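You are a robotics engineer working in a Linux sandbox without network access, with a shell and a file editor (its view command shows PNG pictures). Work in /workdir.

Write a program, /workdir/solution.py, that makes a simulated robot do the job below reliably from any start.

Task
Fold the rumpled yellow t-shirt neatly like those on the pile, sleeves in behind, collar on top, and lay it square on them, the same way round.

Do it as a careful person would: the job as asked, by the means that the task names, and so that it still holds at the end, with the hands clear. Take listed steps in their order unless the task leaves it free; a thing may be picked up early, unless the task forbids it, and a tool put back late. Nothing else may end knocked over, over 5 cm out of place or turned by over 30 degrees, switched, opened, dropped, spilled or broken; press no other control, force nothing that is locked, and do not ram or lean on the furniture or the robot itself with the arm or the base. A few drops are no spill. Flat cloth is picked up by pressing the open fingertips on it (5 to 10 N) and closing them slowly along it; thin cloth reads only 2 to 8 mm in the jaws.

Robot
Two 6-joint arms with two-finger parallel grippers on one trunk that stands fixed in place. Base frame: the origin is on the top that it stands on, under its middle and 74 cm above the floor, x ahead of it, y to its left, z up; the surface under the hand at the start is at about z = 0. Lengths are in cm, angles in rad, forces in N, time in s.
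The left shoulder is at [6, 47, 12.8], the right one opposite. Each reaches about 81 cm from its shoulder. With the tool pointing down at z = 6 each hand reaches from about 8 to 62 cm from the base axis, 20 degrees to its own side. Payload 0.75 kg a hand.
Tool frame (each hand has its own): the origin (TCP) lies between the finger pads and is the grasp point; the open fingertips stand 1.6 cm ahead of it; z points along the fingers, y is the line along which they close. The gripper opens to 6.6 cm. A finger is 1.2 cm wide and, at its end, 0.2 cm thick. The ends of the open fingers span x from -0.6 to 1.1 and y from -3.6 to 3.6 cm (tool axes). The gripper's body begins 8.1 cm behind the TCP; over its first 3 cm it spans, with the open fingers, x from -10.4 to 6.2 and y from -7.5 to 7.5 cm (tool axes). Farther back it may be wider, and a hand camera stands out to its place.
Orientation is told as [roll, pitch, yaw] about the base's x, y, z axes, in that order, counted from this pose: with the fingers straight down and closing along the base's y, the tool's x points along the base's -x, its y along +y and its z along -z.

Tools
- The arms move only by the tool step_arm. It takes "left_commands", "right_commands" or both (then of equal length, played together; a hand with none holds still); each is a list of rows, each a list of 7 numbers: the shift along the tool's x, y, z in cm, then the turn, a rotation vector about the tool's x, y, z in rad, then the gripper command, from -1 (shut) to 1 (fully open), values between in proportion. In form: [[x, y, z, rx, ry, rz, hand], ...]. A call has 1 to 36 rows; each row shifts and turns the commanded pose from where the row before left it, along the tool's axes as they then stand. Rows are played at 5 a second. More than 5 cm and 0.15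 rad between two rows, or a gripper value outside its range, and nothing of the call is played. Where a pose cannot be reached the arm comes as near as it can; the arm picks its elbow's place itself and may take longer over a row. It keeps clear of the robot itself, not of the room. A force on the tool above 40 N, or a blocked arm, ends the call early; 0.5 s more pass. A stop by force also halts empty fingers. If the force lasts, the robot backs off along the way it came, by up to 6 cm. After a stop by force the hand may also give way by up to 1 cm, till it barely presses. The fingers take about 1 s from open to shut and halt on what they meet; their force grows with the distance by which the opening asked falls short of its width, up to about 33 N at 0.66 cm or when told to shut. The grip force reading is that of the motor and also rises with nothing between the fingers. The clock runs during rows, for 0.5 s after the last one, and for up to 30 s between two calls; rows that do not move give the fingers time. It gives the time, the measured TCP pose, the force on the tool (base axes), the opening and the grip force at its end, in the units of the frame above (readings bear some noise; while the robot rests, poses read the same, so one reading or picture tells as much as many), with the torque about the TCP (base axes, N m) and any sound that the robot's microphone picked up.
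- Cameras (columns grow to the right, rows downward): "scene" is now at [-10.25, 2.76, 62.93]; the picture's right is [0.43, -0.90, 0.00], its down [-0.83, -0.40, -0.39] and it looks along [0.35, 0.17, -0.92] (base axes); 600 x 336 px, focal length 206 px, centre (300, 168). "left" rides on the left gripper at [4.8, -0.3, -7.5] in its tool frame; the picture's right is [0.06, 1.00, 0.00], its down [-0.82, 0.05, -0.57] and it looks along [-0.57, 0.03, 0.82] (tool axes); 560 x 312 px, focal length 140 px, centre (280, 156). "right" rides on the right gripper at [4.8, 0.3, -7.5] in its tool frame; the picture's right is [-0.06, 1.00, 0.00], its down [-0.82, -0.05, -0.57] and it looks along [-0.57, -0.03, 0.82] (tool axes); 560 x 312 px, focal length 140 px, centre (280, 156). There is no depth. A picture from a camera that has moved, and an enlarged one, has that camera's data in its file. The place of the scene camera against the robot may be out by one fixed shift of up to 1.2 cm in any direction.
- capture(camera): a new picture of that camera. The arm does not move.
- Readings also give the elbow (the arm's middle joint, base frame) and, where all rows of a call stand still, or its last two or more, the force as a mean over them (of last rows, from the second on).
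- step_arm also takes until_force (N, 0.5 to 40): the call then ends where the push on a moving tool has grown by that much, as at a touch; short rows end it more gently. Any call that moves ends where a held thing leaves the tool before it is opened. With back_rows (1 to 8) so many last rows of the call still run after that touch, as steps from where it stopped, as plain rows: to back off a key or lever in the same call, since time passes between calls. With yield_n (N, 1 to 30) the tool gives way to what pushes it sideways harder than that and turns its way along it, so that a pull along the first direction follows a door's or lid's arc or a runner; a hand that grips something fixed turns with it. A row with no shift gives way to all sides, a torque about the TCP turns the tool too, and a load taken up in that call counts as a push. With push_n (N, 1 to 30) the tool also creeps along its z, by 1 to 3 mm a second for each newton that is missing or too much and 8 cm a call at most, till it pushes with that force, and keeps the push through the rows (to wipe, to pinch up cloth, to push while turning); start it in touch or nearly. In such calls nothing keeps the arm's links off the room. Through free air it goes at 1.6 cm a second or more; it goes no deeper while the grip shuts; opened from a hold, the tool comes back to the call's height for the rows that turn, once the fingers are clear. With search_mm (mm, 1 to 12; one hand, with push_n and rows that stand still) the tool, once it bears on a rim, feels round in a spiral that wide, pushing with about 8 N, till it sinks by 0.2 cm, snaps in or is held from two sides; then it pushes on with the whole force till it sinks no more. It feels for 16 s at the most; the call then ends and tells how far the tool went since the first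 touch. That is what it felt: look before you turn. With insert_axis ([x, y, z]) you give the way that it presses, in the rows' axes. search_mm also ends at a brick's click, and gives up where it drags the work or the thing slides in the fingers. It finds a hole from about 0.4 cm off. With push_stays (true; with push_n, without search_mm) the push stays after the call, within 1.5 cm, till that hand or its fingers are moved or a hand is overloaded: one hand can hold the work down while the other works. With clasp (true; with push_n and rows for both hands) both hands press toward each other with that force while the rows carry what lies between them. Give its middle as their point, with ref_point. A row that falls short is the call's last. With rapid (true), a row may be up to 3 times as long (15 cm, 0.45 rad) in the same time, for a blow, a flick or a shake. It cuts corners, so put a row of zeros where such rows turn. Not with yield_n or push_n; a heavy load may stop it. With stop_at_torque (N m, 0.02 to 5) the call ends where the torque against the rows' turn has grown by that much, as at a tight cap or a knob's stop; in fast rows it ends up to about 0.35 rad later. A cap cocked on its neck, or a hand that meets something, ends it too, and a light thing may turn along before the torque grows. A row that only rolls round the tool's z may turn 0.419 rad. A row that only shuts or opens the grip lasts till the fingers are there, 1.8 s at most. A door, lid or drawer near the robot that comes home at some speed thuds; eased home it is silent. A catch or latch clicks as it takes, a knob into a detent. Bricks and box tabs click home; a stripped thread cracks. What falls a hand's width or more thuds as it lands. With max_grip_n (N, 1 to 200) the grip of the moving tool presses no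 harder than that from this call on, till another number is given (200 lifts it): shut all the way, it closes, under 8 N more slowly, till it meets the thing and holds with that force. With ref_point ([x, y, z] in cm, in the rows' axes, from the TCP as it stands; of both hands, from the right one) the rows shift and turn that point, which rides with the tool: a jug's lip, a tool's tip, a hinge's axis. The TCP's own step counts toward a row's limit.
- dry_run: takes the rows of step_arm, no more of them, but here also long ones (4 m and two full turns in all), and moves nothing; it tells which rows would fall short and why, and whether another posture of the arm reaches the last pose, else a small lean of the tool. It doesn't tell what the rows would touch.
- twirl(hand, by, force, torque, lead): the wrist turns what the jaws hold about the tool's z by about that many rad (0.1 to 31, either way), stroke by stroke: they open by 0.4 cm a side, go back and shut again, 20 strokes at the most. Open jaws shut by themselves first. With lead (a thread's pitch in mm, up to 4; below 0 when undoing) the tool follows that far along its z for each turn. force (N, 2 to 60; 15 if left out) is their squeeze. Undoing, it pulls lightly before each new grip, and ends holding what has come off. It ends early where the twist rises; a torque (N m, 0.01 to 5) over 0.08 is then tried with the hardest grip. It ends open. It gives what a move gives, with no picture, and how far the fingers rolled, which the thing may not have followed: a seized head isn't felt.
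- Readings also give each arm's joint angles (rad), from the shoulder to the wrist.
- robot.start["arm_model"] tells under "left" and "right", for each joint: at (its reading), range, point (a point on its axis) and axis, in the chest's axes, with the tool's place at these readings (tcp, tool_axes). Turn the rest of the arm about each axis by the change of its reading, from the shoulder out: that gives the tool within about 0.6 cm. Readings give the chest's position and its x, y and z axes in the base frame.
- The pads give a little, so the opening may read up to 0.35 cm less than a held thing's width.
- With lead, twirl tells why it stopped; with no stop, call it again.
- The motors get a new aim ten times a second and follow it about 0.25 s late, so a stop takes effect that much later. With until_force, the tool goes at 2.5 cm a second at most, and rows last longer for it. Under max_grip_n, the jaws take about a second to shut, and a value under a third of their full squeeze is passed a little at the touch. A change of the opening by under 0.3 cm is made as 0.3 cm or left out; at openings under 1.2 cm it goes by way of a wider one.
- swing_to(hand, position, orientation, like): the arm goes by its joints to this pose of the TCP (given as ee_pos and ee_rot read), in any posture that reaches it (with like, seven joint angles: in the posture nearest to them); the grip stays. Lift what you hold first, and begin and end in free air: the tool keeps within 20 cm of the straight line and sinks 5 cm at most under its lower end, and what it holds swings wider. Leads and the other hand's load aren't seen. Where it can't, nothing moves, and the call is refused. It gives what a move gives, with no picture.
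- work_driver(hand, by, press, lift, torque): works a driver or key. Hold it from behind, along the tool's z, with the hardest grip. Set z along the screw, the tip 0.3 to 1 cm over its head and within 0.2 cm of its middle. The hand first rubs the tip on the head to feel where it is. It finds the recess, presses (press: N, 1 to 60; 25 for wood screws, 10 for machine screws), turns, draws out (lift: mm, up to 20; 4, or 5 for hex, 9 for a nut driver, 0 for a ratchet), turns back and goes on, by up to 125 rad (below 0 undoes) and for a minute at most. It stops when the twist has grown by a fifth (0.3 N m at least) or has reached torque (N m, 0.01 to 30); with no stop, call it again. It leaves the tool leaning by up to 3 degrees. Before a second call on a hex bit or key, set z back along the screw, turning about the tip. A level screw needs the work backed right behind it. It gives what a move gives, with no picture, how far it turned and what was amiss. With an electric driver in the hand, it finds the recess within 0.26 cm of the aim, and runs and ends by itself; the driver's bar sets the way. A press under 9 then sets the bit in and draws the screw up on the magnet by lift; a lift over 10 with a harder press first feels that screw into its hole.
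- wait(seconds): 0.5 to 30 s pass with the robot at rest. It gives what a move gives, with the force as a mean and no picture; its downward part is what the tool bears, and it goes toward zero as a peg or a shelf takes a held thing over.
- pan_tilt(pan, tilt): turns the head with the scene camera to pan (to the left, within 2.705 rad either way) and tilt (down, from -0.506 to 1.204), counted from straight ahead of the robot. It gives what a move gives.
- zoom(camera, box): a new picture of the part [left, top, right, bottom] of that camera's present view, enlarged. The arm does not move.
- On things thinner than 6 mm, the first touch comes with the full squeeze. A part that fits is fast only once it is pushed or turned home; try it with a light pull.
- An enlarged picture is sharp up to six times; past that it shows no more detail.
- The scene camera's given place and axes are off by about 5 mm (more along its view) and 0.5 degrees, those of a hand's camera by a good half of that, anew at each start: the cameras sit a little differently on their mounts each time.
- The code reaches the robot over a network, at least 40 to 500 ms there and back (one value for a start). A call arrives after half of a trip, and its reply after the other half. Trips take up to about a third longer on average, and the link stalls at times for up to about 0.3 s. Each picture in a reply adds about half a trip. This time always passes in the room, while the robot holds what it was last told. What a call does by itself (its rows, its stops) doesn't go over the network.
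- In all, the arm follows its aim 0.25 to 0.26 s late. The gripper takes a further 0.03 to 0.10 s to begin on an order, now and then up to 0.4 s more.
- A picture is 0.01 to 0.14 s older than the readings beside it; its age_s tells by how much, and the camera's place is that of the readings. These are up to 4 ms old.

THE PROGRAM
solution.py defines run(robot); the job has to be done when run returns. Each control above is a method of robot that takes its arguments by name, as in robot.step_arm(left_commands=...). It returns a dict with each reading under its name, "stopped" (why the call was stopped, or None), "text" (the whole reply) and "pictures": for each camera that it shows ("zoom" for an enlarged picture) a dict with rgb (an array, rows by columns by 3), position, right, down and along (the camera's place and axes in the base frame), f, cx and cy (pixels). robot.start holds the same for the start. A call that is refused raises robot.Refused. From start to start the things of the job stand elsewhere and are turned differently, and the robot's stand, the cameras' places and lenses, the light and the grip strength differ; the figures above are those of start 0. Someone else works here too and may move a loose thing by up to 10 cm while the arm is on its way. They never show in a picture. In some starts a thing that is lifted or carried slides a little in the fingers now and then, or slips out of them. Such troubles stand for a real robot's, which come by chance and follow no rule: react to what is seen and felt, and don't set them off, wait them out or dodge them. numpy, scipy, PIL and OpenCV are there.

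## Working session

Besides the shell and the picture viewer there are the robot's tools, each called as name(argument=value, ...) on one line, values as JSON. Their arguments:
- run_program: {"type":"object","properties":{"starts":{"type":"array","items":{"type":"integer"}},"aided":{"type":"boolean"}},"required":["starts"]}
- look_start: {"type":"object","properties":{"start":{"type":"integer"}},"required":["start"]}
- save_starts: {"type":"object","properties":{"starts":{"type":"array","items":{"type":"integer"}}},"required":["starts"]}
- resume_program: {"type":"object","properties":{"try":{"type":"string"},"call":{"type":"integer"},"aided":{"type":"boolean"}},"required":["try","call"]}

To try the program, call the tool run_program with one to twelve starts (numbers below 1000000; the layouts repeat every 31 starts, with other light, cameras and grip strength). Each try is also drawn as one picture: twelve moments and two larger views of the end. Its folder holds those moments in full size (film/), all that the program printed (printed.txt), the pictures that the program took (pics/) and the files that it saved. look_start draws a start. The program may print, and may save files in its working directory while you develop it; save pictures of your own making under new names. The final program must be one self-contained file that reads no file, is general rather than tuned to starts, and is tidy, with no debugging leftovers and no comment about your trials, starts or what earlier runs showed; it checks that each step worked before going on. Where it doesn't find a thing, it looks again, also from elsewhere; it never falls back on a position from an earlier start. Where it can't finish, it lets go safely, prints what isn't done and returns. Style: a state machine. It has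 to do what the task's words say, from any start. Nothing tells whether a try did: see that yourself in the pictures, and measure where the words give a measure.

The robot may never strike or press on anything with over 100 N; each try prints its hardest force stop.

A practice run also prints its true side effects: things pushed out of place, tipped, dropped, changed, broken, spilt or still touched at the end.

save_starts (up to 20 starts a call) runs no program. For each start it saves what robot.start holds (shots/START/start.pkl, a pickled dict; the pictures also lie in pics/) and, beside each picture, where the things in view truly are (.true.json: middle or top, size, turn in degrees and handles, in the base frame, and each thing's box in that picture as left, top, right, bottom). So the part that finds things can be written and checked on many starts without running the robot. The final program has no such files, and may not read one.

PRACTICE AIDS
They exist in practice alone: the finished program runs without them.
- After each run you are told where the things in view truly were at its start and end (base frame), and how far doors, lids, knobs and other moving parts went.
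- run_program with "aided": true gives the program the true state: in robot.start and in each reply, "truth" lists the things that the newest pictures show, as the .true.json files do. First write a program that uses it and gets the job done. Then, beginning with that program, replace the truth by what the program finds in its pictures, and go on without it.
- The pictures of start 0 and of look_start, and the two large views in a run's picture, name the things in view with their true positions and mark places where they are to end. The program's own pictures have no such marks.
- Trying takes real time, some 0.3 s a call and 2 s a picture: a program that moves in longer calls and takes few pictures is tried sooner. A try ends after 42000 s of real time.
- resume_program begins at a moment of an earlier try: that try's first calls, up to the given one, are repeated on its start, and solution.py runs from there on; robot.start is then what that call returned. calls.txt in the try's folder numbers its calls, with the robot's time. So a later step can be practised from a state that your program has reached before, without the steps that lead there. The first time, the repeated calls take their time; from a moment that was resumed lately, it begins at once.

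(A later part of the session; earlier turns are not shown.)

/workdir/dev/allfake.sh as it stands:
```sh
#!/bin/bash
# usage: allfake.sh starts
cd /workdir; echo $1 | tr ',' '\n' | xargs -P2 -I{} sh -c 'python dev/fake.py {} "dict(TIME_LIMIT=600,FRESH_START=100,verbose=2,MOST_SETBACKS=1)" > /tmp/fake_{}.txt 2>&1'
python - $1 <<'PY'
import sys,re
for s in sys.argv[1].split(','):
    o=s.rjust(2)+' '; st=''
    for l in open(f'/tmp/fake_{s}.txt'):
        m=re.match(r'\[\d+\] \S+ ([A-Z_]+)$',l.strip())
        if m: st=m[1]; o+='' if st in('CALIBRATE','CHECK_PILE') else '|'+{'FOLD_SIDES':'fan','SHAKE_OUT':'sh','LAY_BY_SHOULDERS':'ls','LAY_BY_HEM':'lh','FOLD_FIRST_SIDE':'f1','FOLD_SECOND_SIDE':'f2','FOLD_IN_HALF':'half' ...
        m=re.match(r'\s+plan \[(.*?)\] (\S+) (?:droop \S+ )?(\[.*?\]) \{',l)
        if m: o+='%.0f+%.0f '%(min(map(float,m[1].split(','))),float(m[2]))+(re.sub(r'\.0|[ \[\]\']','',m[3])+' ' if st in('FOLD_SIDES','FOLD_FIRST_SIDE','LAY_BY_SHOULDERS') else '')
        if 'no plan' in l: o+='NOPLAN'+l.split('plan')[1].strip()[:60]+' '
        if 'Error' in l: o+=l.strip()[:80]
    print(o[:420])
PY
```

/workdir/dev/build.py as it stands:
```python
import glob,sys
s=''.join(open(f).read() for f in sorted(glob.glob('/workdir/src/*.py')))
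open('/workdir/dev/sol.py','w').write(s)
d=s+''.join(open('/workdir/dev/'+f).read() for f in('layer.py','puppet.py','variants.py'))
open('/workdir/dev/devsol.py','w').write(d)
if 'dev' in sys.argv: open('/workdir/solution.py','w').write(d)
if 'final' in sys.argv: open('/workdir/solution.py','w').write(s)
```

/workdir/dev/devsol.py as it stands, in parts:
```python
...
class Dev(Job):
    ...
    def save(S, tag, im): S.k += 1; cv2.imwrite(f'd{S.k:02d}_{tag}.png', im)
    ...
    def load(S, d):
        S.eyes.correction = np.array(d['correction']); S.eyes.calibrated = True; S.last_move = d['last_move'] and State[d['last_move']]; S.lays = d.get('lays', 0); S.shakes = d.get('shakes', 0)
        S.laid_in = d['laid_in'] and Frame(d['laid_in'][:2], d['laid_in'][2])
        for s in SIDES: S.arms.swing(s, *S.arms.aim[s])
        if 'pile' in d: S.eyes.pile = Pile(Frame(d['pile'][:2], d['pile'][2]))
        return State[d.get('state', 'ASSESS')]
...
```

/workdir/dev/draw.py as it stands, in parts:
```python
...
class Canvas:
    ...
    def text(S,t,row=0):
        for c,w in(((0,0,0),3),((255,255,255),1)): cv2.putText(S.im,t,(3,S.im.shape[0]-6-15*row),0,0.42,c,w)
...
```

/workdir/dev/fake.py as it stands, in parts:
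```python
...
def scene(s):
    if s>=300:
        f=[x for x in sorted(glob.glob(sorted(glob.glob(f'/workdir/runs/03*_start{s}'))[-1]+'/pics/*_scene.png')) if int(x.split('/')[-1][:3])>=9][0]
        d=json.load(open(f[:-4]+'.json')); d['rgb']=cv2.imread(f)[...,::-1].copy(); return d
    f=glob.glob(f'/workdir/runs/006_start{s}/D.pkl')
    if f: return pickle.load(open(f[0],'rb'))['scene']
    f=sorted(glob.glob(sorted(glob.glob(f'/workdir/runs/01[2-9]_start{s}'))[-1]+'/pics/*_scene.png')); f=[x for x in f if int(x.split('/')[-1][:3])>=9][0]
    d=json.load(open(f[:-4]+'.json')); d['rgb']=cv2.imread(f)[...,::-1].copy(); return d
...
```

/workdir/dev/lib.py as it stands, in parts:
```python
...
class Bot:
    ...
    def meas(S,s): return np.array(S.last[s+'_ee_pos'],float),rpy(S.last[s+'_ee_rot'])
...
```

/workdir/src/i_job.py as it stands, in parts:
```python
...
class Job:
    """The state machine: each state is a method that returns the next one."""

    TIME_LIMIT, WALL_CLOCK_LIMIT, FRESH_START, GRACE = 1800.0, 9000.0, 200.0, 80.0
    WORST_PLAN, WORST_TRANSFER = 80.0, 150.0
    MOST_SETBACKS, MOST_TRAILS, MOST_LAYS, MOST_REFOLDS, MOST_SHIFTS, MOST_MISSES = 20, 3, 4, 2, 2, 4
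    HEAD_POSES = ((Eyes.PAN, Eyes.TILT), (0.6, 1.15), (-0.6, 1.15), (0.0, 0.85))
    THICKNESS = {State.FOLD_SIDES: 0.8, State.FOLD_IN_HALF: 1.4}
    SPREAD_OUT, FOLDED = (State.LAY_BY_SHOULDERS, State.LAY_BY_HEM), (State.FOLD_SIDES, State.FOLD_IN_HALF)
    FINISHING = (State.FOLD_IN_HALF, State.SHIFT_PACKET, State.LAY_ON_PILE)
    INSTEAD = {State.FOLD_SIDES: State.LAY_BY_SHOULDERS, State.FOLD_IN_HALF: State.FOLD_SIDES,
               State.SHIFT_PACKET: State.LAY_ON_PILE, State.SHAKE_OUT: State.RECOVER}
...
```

View /tmp/big0.png

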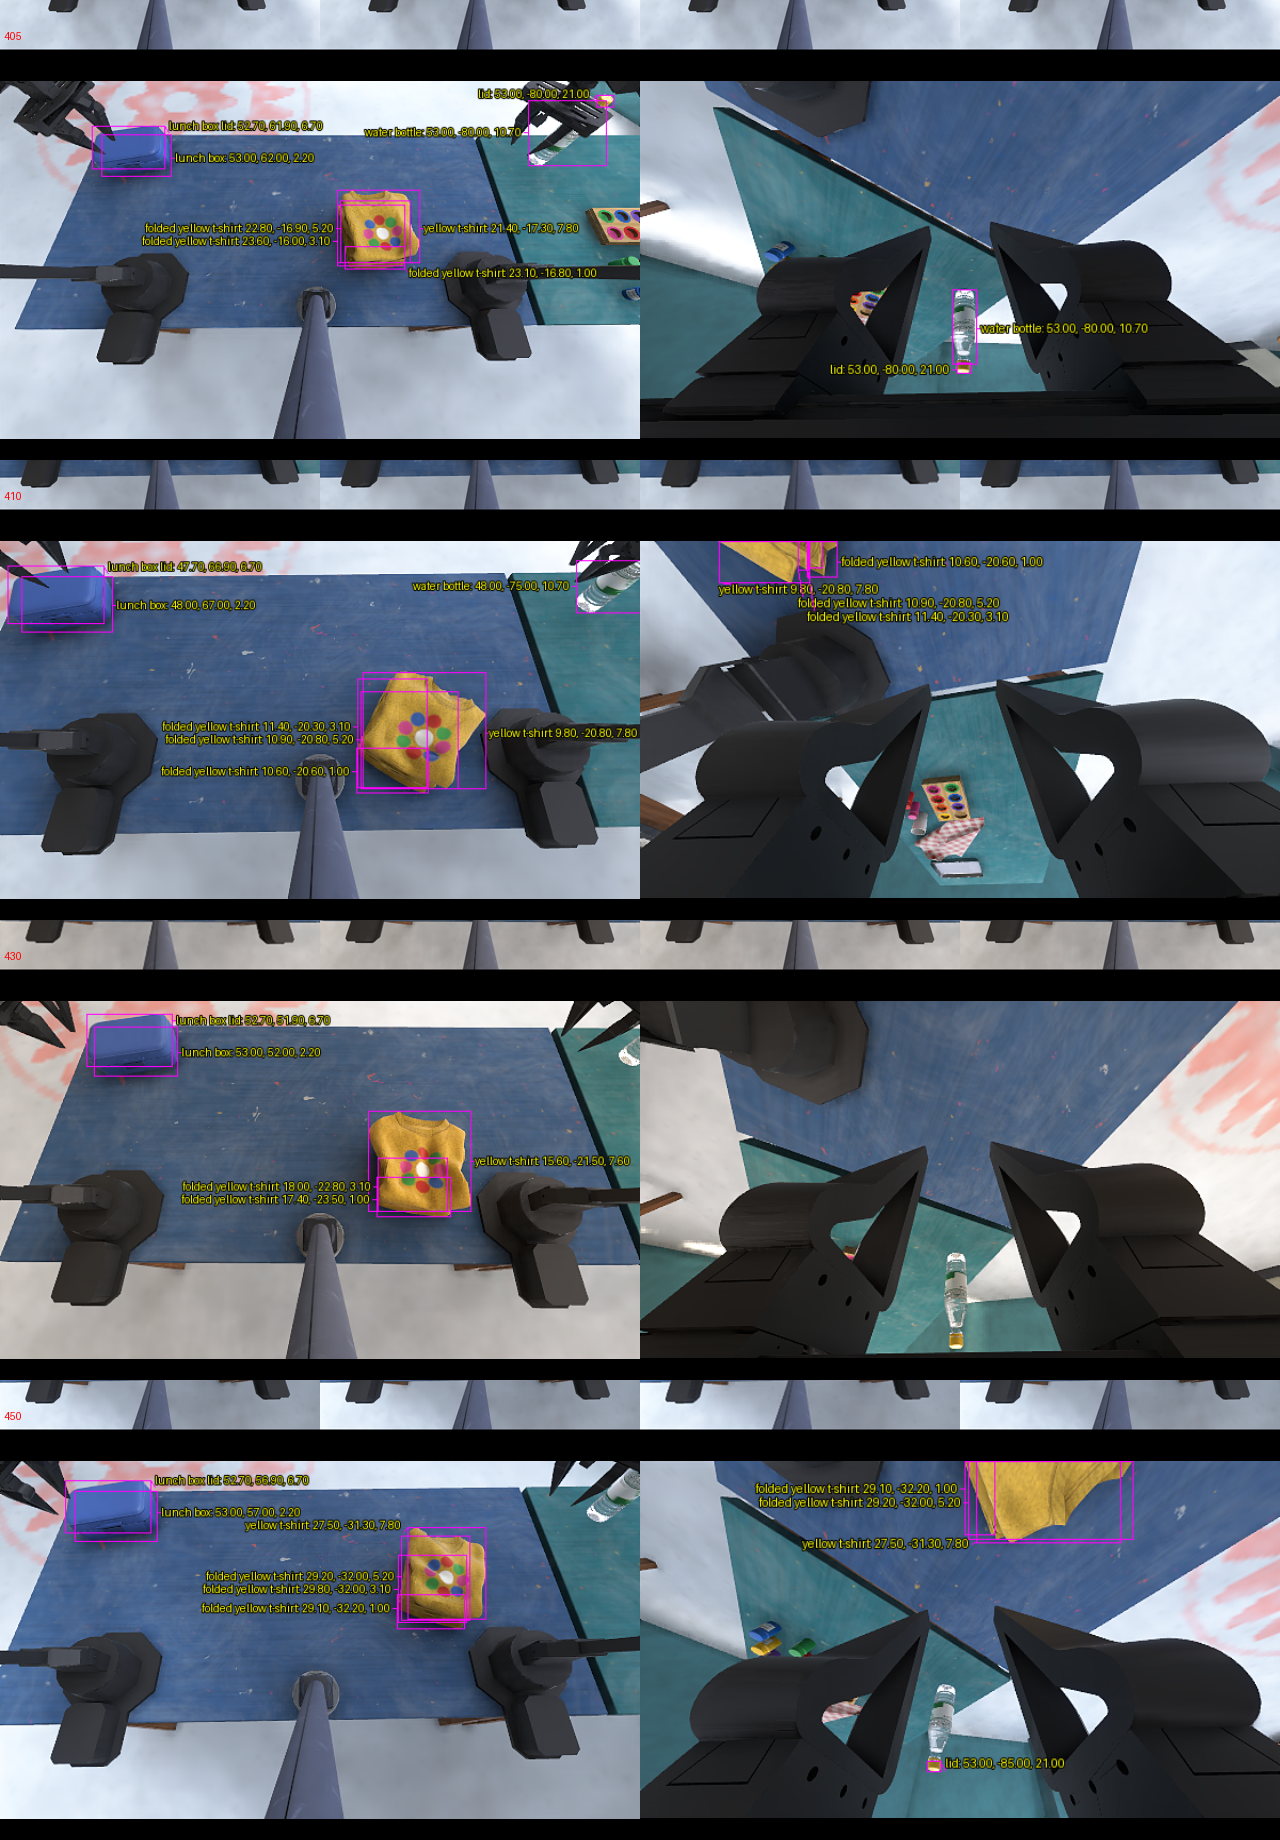

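View /tmp/big1.png

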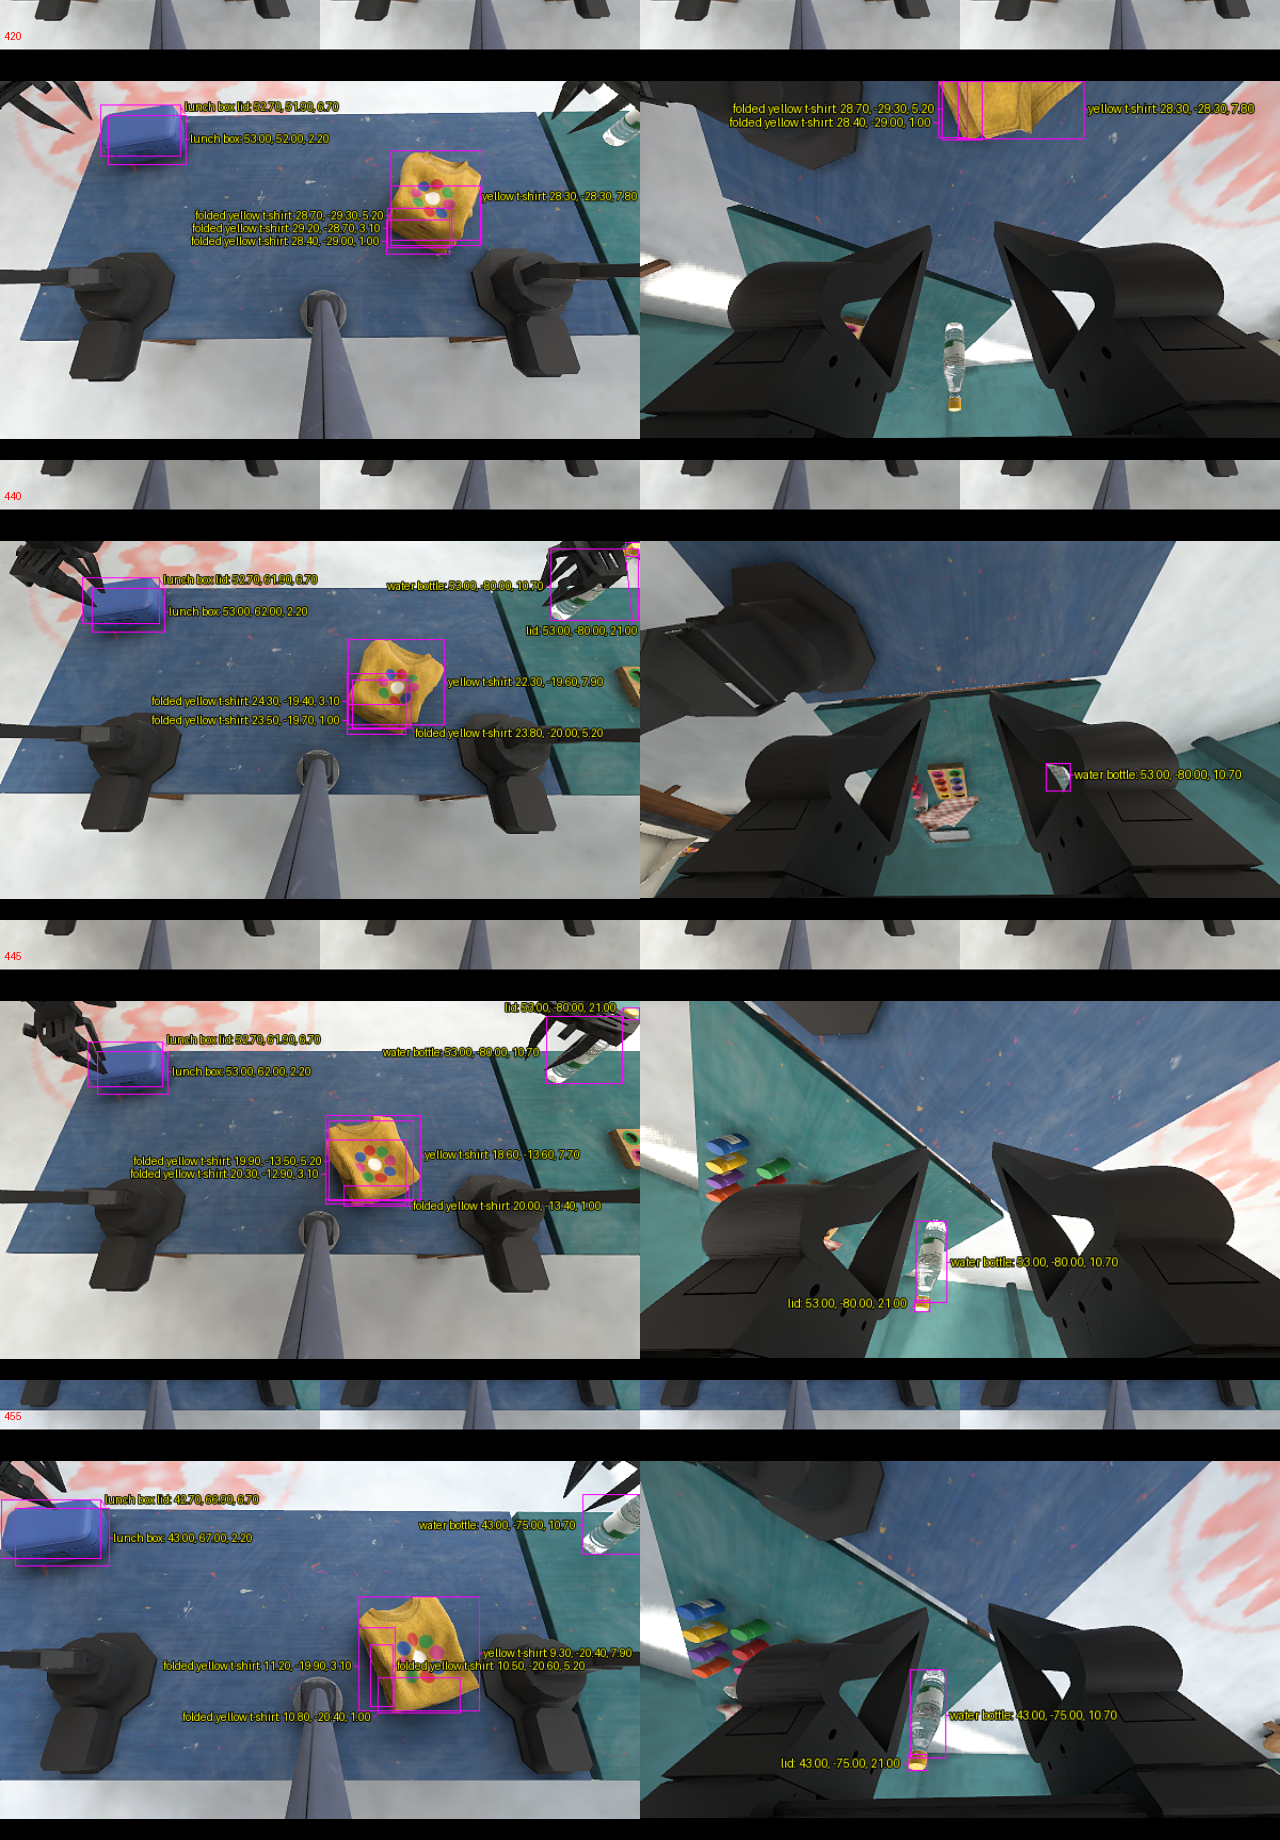

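```bash
cd /workdir; ls dev | tr '\n' ' '; echo; ls src; ls shots | tr '\n' ' '; echo; cat runs/037_start430/pics/164_zoom.json; echo; ls runs/037_start430/film runs/037_start430/pics | grep -i true | head; d=$(ls shots | head -1); ls shots/$d shots/$d/pics; python -c "
import json,glob
t=json.load(open(glob.glob('shots/$d/pics/*scene.true.json')[0]))
print(json.dumps(t)[:1800])"
```

```text
__pycache__ allfake.sh brief.py build.py corr.pkl devsol.py draw.py ed.py ends.py ends2.py ends3.py ends4.py exp7.py exp8.py exp9.py fake.py fans.py fanvs.py fits007.pkl fk.py folded.py landings.py layer.py layouts.py lays.py lib.py looks.py mkset.py mont.py past.py piles.py puppet.py rect.py scoops.py sheet.py sol.py spy.py t_body.py t_cal.py t_collar.py t_edge.py t_far.py t_fit.py t_floor.py t_over.py t_sheet.py t_sheet2.py t_show.py t_tab.py t_transfer.py tipcal.py variants.py 
a_geometry.py
b_motion.py
c_vision.py
d_pattern.py
e_room.py
f_plan.py
g_hands.py
h_survey.py
i_job.py
0 1 10 11 12 13 14 15 16 17 18 19 2 20 21 22 23 24 25 26 27 28 29 3 30 4 5 6 7 8 9 
{"position": [-9.85, -0.0, 62.77], "right": [-0.0004, -1.0, 0.0], "down": [-0.9323, 0.0004, -0.3618], "along": [0.3618, -0.0002, -0.9323], "f": 614.9, "cx": 48.0, "cy": 207.4, "age_s": 0.017}
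shots/0:
pics
start.pkl

shots/0/pics:
000_left.json
000_left.png
000_left.true.json
000_right.json
000_right.png
000_right.true.json
000_scene.json
000_scene.png
000_scene.true.json
{"time_s": 0.0, "things": [{"name": "yellow t-shirt", "centre": [21.8, 18.7, 2.6], "corners": [[31.1, 9.0, 0.7], [25.9, 29.4, 0.8], [10.9, 23.0, 0.5], [15.0, 11.3, 3.1]], "top_z": 7.3, "own_corners": [[23.5, 18.0, 0.1], [20.5, 23.9, 0.1], [18.6, 27.7, 0.5], [27.9, 11.0, 0.1]], "lies_open": 0.24, "neck": [22.5, 30.2, 0.1], "box": [257, 115, 335, 167]}, {"name": "water bottle", "centre": [53.0, -75.0, 10.7], "size": [6.4, 6.4, 21.3], "yaw": -78.0, "tilt": 0, "foot_top_z": [0.0, 21.3], "box": [589, 165, 600, 184]}, {"name": "folded yellow t-shirt", "centre": [23.4, -9.1, 5.2], "size": [18.9, 22.9, 2.1], "yaw": -91.0, "tilt": 0, "foot_top_z": [4.2, 6.2], "box": [344, 130, 418, 206]}, {"name": "folded yellow t-shirt", "centre": [24.1, -8.6, 3.1], "size": [18.9, 22.9, 2.1], "yaw": -89.0, "tilt": 0, "foot_top_z": [1.8, 4.3], "box": [342, 132, 394, 206]}]}
```

```bash
cd /workdir; grep -n "def lay_on_pile" -A95 solution.py; grep -n "def check_pile" -A50 solution.py
```

```text
2185:    def lay_on_pile(self):
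2186-        """Lifts the folded shirt by its creases near the fold and lays it on the pile, collar first."""
2187-        hang = min(self.trunk.top + self.trunk.length - GRIP_FROM_FOLD, PACKET_HANG + 1.5)
2188-        plan = self._plan_transfer(hang)
2189-        for count, side in enumerate(SIDES, 1):
2190-            if not self.hands.scoop(side, *plan.starts[side]):
2191-                self.misses += 1
2192-                self.hands.slide_out(SIDES[:count])
2193-                return State.ASSESS
2194-        self.last_move = State.LAY_ON_PILE
2195-        self.hands.carry(plan.legs[0], 3.0, rest=2)
2196-        planned_for, aims = self.eyes.pile, self.arms.aim
2197-        self.eyes.capture()
2198-        self.eyes.find_pile(0.35)
2199-        if self.eyes.pile.shift_from(planned_for) > 2.0:
2200-            options = [(cost, (aims, legs, self.survey.edge_of, plan.seats))
2201-                       for cost, legs in self._onto_pile({side: aims[side][0] for side in SIDES}, hang)]
2202-            plan, = self._cheapest(options, EdgePlan, self.WORST_TRANSFER)
2203-        else:
2204-            self.eyes.pile = planned_for
2205-        self.hands.carry(plan.legs[-2], 2.6, rest=3)
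2206-        self.hands.land(plan.legs[-1], 2.6)
2207-        self.hands.slide_out(SIDES)
2208-        return State.CHECK_PILE
2209-
2210-    def check_pile(self):
2211-        """Looks whether the shirt lies smooth and square on the pile; if not, it is begun afresh while there is time."""
2212-        self.hands.park()
2213-        self.eyes.capture()
2214-        beside = self.eyes.find_shirt()
2215-        if beside is not None and beside.silhouette.area > 200:
2216-            return State.ASSESS
2217-        self.sight = self.eyes.look_at_pile(self.TOP_HEIGHT)
2218-        if self.sight is None:
2219-            raise Setback("the pile does not show")
2220-        if self.sight.print_middle is not None and passes(self._faults_on_pile(), 1 + 0.08 * self.take_offs):
2221-            return State.DONE
2222-        return State.GIVE_UP if self._late() else State.TAKE_OFF_PILE
2223-
2224-    def _faults_on_pile(self):
2225-        """How the top shirt differs from a neat one, as multiples of the tolerances."""
2226-        sight, pile, frame = self.sight, self.eyes.pile, self.eyes.pile.frame
2227-        mark, warp = sight.fit_print(frame.angle)
2228-        upright, outline = Frame(mark.origin, frame.angle), frame.local(sight.silhouette.outline)
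2229-        likeness, neckline = sight.neckline_above(upright)
2230-        middle, neckline = frame.local(mark.origin), frame.local(neckline)
2231-        room = self.eyes.shadow(pile.corners(0.25, self.TOP_HEIGHT - 0.5), sight.silhouette.grid, self.TOP_HEIGHT)
2232-        return {"warp": warp / 0.28, "wrinkles": sight.area_of(sight.ridges_across(frame), upright, (0, 2), (7, 6.5)) / 4.5,
2233-                "shift across": abs(middle[0]) / 2.6, "shift along": abs(middle[1] - self.TOP_PRINT[1]) / 1.7,
2234-                "turn": abs(mark.angle - frame.angle) / 0.2, "overhang": room.distance(sight.silhouette.outline).max() / 2.2,
2235-                "hidden collar": (0.04 - likeness) / 0.024, "collar off centre": abs(neckline[0]) / 3.1,
2236-                "collar set back": (10 - outline[farthest(outline, 1, 1, middle[0])[0], 1]) / 2.8}
2237-
2238-    # ---- ending
2239-
2240-    def _free_hands(self):
2241-        """Sets down what hangs from the hands, opens them and takes them to their rest."""
2242-        arms = self.arms
2243-        arms.resync()
2244-        holding = [side for side in SIDES if arms.holds_cloth(side) and arms.place(side)[2] > 17]
2245-        spot = self.survey.floor.middle if self.survey is not None else None
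2246-        keeper = min(holding, key=lambda side: reach_cost(side, spot), default=None)
2247-        for side in sorted(SIDES, key=lambda side: side == keeper):
2248-            if side == keeper:
2249-                with contextlib.suppress(Setback):
2250-                    self.hands.go({side: outward(side, at_height(spot, max(arms.place(side)[2], 30)), 0.5)})
2251-                    arms.move({side: [(at_height(spot, 9), None)]})
2252-                arms.resync()
2253-            self.hands.withdraw(side)
2254-
2255-    def recover(self):
2256-        self._free_hands()
2257-        if self.last_move in (State.SHAKE_OUT, *self.SPREAD_OUT):
2258-            self.last_move = None
2259-        if not self.eyes.calibrated:
2260-            return State.CALIBRATE
2261-        return State.CHECK_PILE if self.last_move is State.LAY_ON_PILE else State.ASSESS
2262-
2263-    def done(self):
2264-        print("The shirt lies folded on the pile.")
2265-
2266-    def give_up(self):
2267-        try:
2268-            self._free_hands()
2269-        except (Setback, self.robot.Refused) as setback:
2270-            print(f"The hands could not be cleared: {setback}")
2271-        print("Not done: the shirt", self.UNDONE.get(self.last_move, "is neither folded nor on the pile."))
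2272-
2273-
2274-def run(robot):
2275-    Job(robot).run()
2210:    def check_pile(self):
2211-        """Looks whether the shirt lies smooth and square on the pile; if not, it is begun afresh while there is time."""
2212-        self.hands.park()
2213-        self.eyes.capture()
2214-        beside = self.eyes.find_shirt()
2215-        if beside is not None and beside.silhouette.area > 200:
2216-            return State.ASSESS
2217-        self.sight = self.eyes.look_at_pile(self.TOP_HEIGHT)
2218-        if self.sight is None:
2219-            raise Setback("the pile does not show")
2220-        if self.sight.print_middle is not None and passes(self._faults_on_pile(), 1 + 0.08 * self.take_offs):
2221-            return State.DONE
2222-        return State.GIVE_UP if self._late() else State.TAKE_OFF_PILE
2223-
2224-    def _faults_on_pile(self):
2225-        """How the top shirt differs from a neat one, as multiples of the tolerances."""
2226-        sight, pile, frame = self.sight, self.eyes.pile, self.eyes.pile.frame
2227-        mark, warp = sight.fit_print(frame.angle)
2228-        upright, outline = Frame(mark.origin, frame.angle), frame.local(sight.silhouette.outline)
2229-        likeness, neckline = sight.neckline_above(upright)
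2230-        middle, neckline = frame.local(mark.origin), frame.local(neckline)
2231-        room = self.eyes.shadow(pile.corners(0.25, self.TOP_HEIGHT - 0.5), sight.silhouette.grid, self.TOP_HEIGHT)
2232-        return {"warp": warp / 0.28, "wrinkles": sight.area_of(sight.ridges_across(frame), upright, (0, 2), (7, 6.5)) / 4.5,
2233-                "shift across": abs(middle[0]) / 2.6, "shift along": abs(middle[1] - self.TOP_PRINT[1]) / 1.7,
2234-                "turn": abs(mark.angle - frame.angle) / 0.2, "overhang": room.distance(sight.silhouette.outline).max() / 2.2,
2235-                "hidden collar": (0.04 - likeness) / 0.024, "collar off centre": abs(neckline[0]) / 3.1,
2236-                "collar set back": (10 - outline[farthest(outline, 1, 1, middle[0])[0], 1]) / 2.8}
2237-
2238-    # ---- ending
2239-
2240-    def _free_hands(self):
2241-        """Sets down what hangs from the hands, opens them and takes them to their rest."""
2242-        arms = self.arms
2243-        arms.resync()
2244-        holding = [side for side in SIDES if arms.holds_cloth(side) and arms.place(side)[2] > 17]
2245-        spot = self.survey.floor.middle if self.survey is not None else None
2246-        keeper = min(holding, key=lambda side: reach_cost(side, spot), default=None)
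2247-        for side in sorted(SIDES, key=lambda side: side == keeper):
2248-            if side == keeper:
2249-                with contextlib.suppress(Setback):
2250-                    self.hands.go({side: outward(side, at_height(spot, max(arms.place(side)[2], 30)), 0.5)})
2251-                    arms.move({side: [(at_height(spot, 9), None)]})
2252-                arms.resync()
2253-            self.hands.withdraw(side)
2254-
2255-    def recover(self):
2256-        self._free_hands()
2257-        if self.last_move in (State.SHAKE_OUT, *self.SPREAD_OUT):
2258-            self.last_move = None
2259-        if not self.eyes.calibrated:
2260-            return State.CALIBRATE
```

```bash
cd /workdir; cat > /tmp/meas.py <<'E'
import json, glob, numpy as np, cv2
from PIL import Image, ImageDraw
from scipy import ndimage as ni
S=[400,405,410,415,420,425,430,440,445,450,455]
END={405:(22.8,-16.9),410:(10.9,-20.8),420:(28.7,-29.3),440:(23.8,-20.0),445:(19.9,-13.5),450:(29.2,-32.0),455:(10.5,-20.6)}
R=12; N=34*R
sheet=Image.new('RGB',(N*4,N*3))
for i,s in enumerate(S):
    L=s%31
    things=json.load(open(f'shots/{L}/pics/000_scene.true.json'))['things']
    top=max([t for t in things if t['name'].startswith('folded')],key=lambda t:t['centre'][2])
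    c=np.array(END.get(s,top['centre'][:2]),float); a=np.radians(top['yaw'])
    ex=np.array([np.cos(a),np.sin(a)]); ey=np.array([-np.sin(a),np.cos(a)])
    if ey[0]<0: ex,ey=-ex,-ey
    z=sorted(glob.glob(f'runs/037_start{s}/pics/*_zoom.png'))[-1]
    cam=json.load(open(z.replace('.png','.json'))); rgb=np.array(Image.open(z).convert('RGB'))
    u,v=np.meshgrid((np.arange(N)-N/2)/R,(N/2-np.arange(N))/R)
    P=np.dstack([c[0]+u*ex[0]+v*ey[0],c[1]+u*ex[1]+v*ey[1],np.full_like(u,8.3)])-cam['position']
    d=P@cam['along']
    mx=(cam['cx']+cam['f']*(P@cam['right'])/d).astype('f4'); my=(cam['cy']+cam['f']*(P@cam['down'])/d).astype('f4')
    im=Image.fromarray(cv2.remap(rgb,mx,my,cv2.INTER_LINEAR)); dr=ImageDraw.Draw(im)
    for m,col in((0,'cyan'),(2.5,'red'),(-2.5,'red')):
        w,l=(18.9/2+m)*R,(22.9/2+m)*R
        dr.rectangle([N/2-w,N/2-l,N/2+w,N/2+l],outline=col)
    dr.text((3,3),str(s),fill='white')
    print(s,L,top['centre'],top['yaw'],END.get(s))
    sheet.paste(im,((i%4)*N,(i//4)*N))
sheet.save('/tmp/meas.png')
E
python /tmp/meas.py
```

```text
400 28 [21.9, -14.8, 5.2] -65.0 None
405 2 [22.8, -16.9, 5.2] -86.0 (22.8, -16.9)
410 7 [10.9, -20.9, 5.2] -122.0 (10.9, -20.8)
415 12 [30.0, -26.0, 5.2] -102.0 None
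420 17 [28.7, -29.3, 5.2] -120.0 (28.7, -29.3)
425 22 [18.1, -24.2, 5.2] -108.0 None
430 27 [17.5, -22.7, 5.2] -97.0 None
440 6 [23.8, -20.0, 5.2] -117.0 (23.8, -20.0)
445 11 [19.9, -13.5, 5.2] -73.0 (19.9, -13.5)
450 16 [29.3, -32.1, 5.2] -109.0 (29.2, -32.0)
455 21 [10.8, -20.8, 5.2] -74.0 (10.5, -20.6)
```

View /tmp/meas.png

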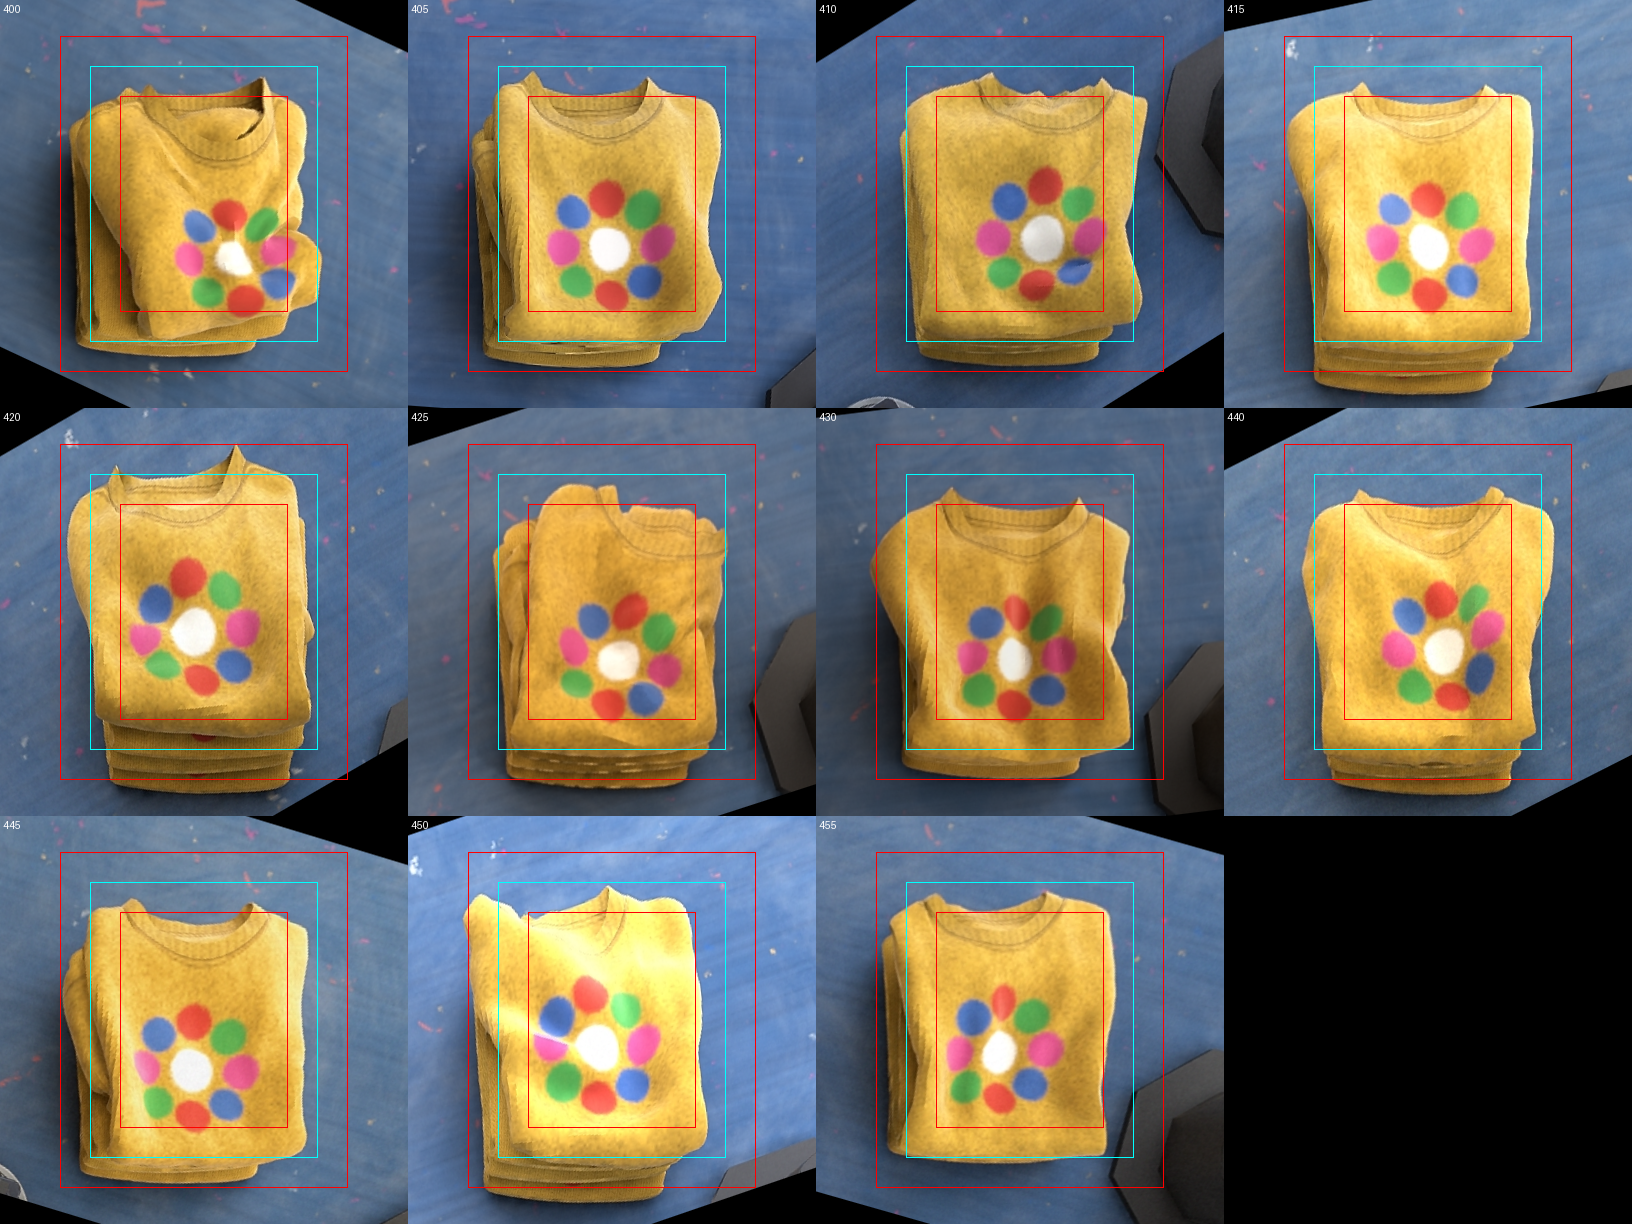

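```bash
cd /workdir; sed -i 's/1800.0, 9000.0, 200.0, 80.0/1800.0, 35000.0, 200.0, 80.0/' src/i_job.py && python dev/build.py && bash dev/allfake.sh 25,327 2>&1 | tail -8 | cut -c1-200; python dev/build.py final; diff solution.py old/sol037.py; python -c "
import solution; print('import ok', solution.run)"; grep -nE "open\(|pickle|truth|\.save|imwrite|debug|TODO" solution.py; grep -nE "^(import|from) " solution.py; grep -n "#" solution.py | cut -c1-150 | head -70
```

```text
25 |sh 7+0 7+0 |ls 6+1 (35,12,0) |fan 2+2 1,(33,13,22),right |half 0+2 |pile 0+10 |DONE 
327 |sh 4+0 4+1 |ls 3+1 (37,4,0) |fan 2+2 -1,(33,10,15),right |half 0+2 |pile 0+56 |DONE 
1675c1675
<     TIME_LIMIT, WALL_CLOCK_LIMIT, FRESH_START, GRACE = 1800.0, 35000.0, 200.0, 80.0
---
>     TIME_LIMIT, WALL_CLOCK_LIMIT, FRESH_START, GRACE = 1800.0, 9000.0, 200.0, 80.0
import ok <function run at 0x7f72572c8d60>
8:import contextlib
9:import enum
10:import functools
11:import itertools
12:import math
13:import re
14:import time
15:import typing
17:import cv2
18:import numpy as np
19:from scipy.optimize import least_squares
20:from scipy.spatial.transform import Rotation
28:# The robot (cm, rad).
52:# What the geometry raises on a picture that makes no sense.
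56:# ---------------------------------------------------------------- geometry
206:# ---------------------------------------------------------------- motion
360:# ---------------------------------------------------------------- pictures
486:# ---------------------------------------------------------------- the shirt's pattern
488:# The flat shirt (cm): u from its middle line, v from the middle of its neck.
632:# ---------------------------------------------------------------- the camera, the pile and the table
948:# ---------------------------------------------------------------- planning
1171:# ---------------------------------------------------------------- handling cloth
1382:# ---------------------------------------------------------------- where to work
1495:# The shirt's parts and pinches in its own frame, and the ways of the hands as (way still to go, height).
1637:# ---------------------------------------------------------------- the job
1735:    # ---- looking
1918:    # ---- spreading the shirt out
2067:    # ---- folding
2238:    # ---- ending
```

```bash
cd /workdir; python - <<'E'
import glob, os, re, collections, time
by=collections.defaultdict(list)
for d in sorted(glob.glob('runs/0*_start*')):
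    by[os.path.basename(d)[:3]].append(d)
for k in sorted(by)[-12:]:
    out=[]
    for d in by[k]:
        p=sorted(glob.glob(d+'/pics/*.png'),key=os.path.getmtime)
        f=sorted(glob.glob(d+'/film/*.png'))
        if not p or not f: continue
        rt=re.findall(r'_(\d+)s',f[-1])
        out.append((d[-3:],rt[0] if rt else '?',int(os.path.getmtime(p[-1])-os.path.getmtime(p[0])),time.strftime('%H:%M',time.gmtime(os.path.getmtime(p[-1])))))
    print(k,len(by[k]),out[:12])
E
sed -n 1670,1682p solution.py; sed -n 1785,1805p solution.py
```

```text
026 12 []
027 12 []
028 1 []
029 1 []
030 12 []
031 12 []
032 12 []
033 12 []
034 12 [('313', '329', 0, '00:00'), ('314', '253', 0, '00:00'), ('316', '319', 0, '00:00'), ('319', '264', 0, '00:00'), ('322', '269', 0, '00:00'), ('326', '310', 0, '00:00'), ('327', '308', 0, '00:00'), ('328', '305', 0, '00:00'), ('330', '268', 0, '00:00'), ('332', '270', 0, '00:00'), ('333', '335', 0, '00:00'), ('337', '223', 0, '00:00')]
035 12 [('344', '511', 0, '00:00'), ('345', '670', 0, '00:00'), ('347', '572', 0, '00:00'), ('349', '265', 0, '00:00'), ('351', '529', 0, '00:00'), ('356', '271', 0, '00:00'), ('358', '569', 0, '00:00'), ('359', '858', 0, '00:00'), ('361', '467', 0, '00:00'), ('363', '582', 0, '00:00'), ('367', '246', 0, '00:00'), ('370', '203', 0, '00:00')]
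036 12 [('373', '439', 0, '00:00'), ('375', '440', 0, '00:00'), ('376', '225', 0, '00:00'), ('382', '375', 0, '00:00'), ('384', '268', 0, '00:00'), ('385', '207', 0, '00:00'), ('388', '444', 0, '00:00'), ('389', '468', 0, '00:00'), ('390', '429', 0, '00:00'), ('392', '487', 0, '00:00'), ('394', '484', 0, '00:00'), ('395', '441', 0, '00:00')]
037 12 [('400', '683', 0, '00:00'), ('405', '598', 0, '00:00'), ('410', '559', 0, '00:00'), ('415', '250', 0, '00:00'), ('420', '834', 0, '00:00'), ('425', '650', 0, '00:00'), ('430', '235', 0, '00:00'), ('435', '730', 0, '00:00'), ('440', '282', 0, '00:00'), ('445', '194', 0, '00:00'), ('450', '560', 0, '00:00'), ('455', '234', 0, '00:00')]


class Job:
    """The state machine: each state is a method that returns the next one."""

    TIME_LIMIT, WALL_CLOCK_LIMIT, FRESH_START, GRACE = 1800.0, 35000.0, 200.0, 80.0
    WORST_PLAN, WORST_TRANSFER = 80.0, 150.0
    MOST_SETBACKS, MOST_TRAILS, MOST_LAYS, MOST_REFOLDS, MOST_SHIFTS, MOST_MISSES = 20, 3, 4, 2, 2, 4
    HEAD_POSES = ((Eyes.PAN, Eyes.TILT), (0.6, 1.15), (-0.6, 1.15), (0.0, 0.85))
    THICKNESS = {State.FOLD_SIDES: 0.8, State.FOLD_IN_HALF: 1.4}
    SPREAD_OUT, FOLDED = (State.LAY_BY_SHOULDERS, State.LAY_BY_HEM), (State.FOLD_SIDES, State.FOLD_IN_HALF)
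    FINISHING = (State.FOLD_IN_HALF, State.SHIFT_PACKET, State.LAY_ON_PILE)
    INSTEAD = {State.FOLD_SIDES: State.LAY_BY_SHOULDERS, State.FOLD_IN_HALF: State.FOLD_SIDES,
        if state is None and self.last_move in self.FOLDED:
            state = self._judge_strip()
        state = state or self._judge_spread()
        if state is not State.SHAKE_OUT and self.failed.count(state) > 1 + (state in self.FINISHING):
            state = self._instead(state)
        return state if self._time_left() + self.GRACE * (state in self.FINISHING) > 0 else State.GIVE_UP

    def _time_left(self):
        """For how many more seconds of its own clock the robot may work, at its pace so far."""
        now = self.arms.reading["time"]
        return min(self.TIME_LIMIT, now * self.WALL_CLOCK_LIMIT / (time.monotonic() - self.began)) - now

    def _late(self):
        """Whether there is no time left to begin afresh."""
        return self._time_left() < self.FRESH_START

    def _judge_spread(self):
        """The next move for a shirt that is not folded: folding, if one of its sides lies straight, else spreading."""
        sight, hems = self.sight, likely_hems(self.sight.silhouette)
        found = (sight.collar_above_print(10), sight.front_collar(), sight.neck_opposite(hems))
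        self.collar = next(filter(self._fits_last_move, found), None)
```

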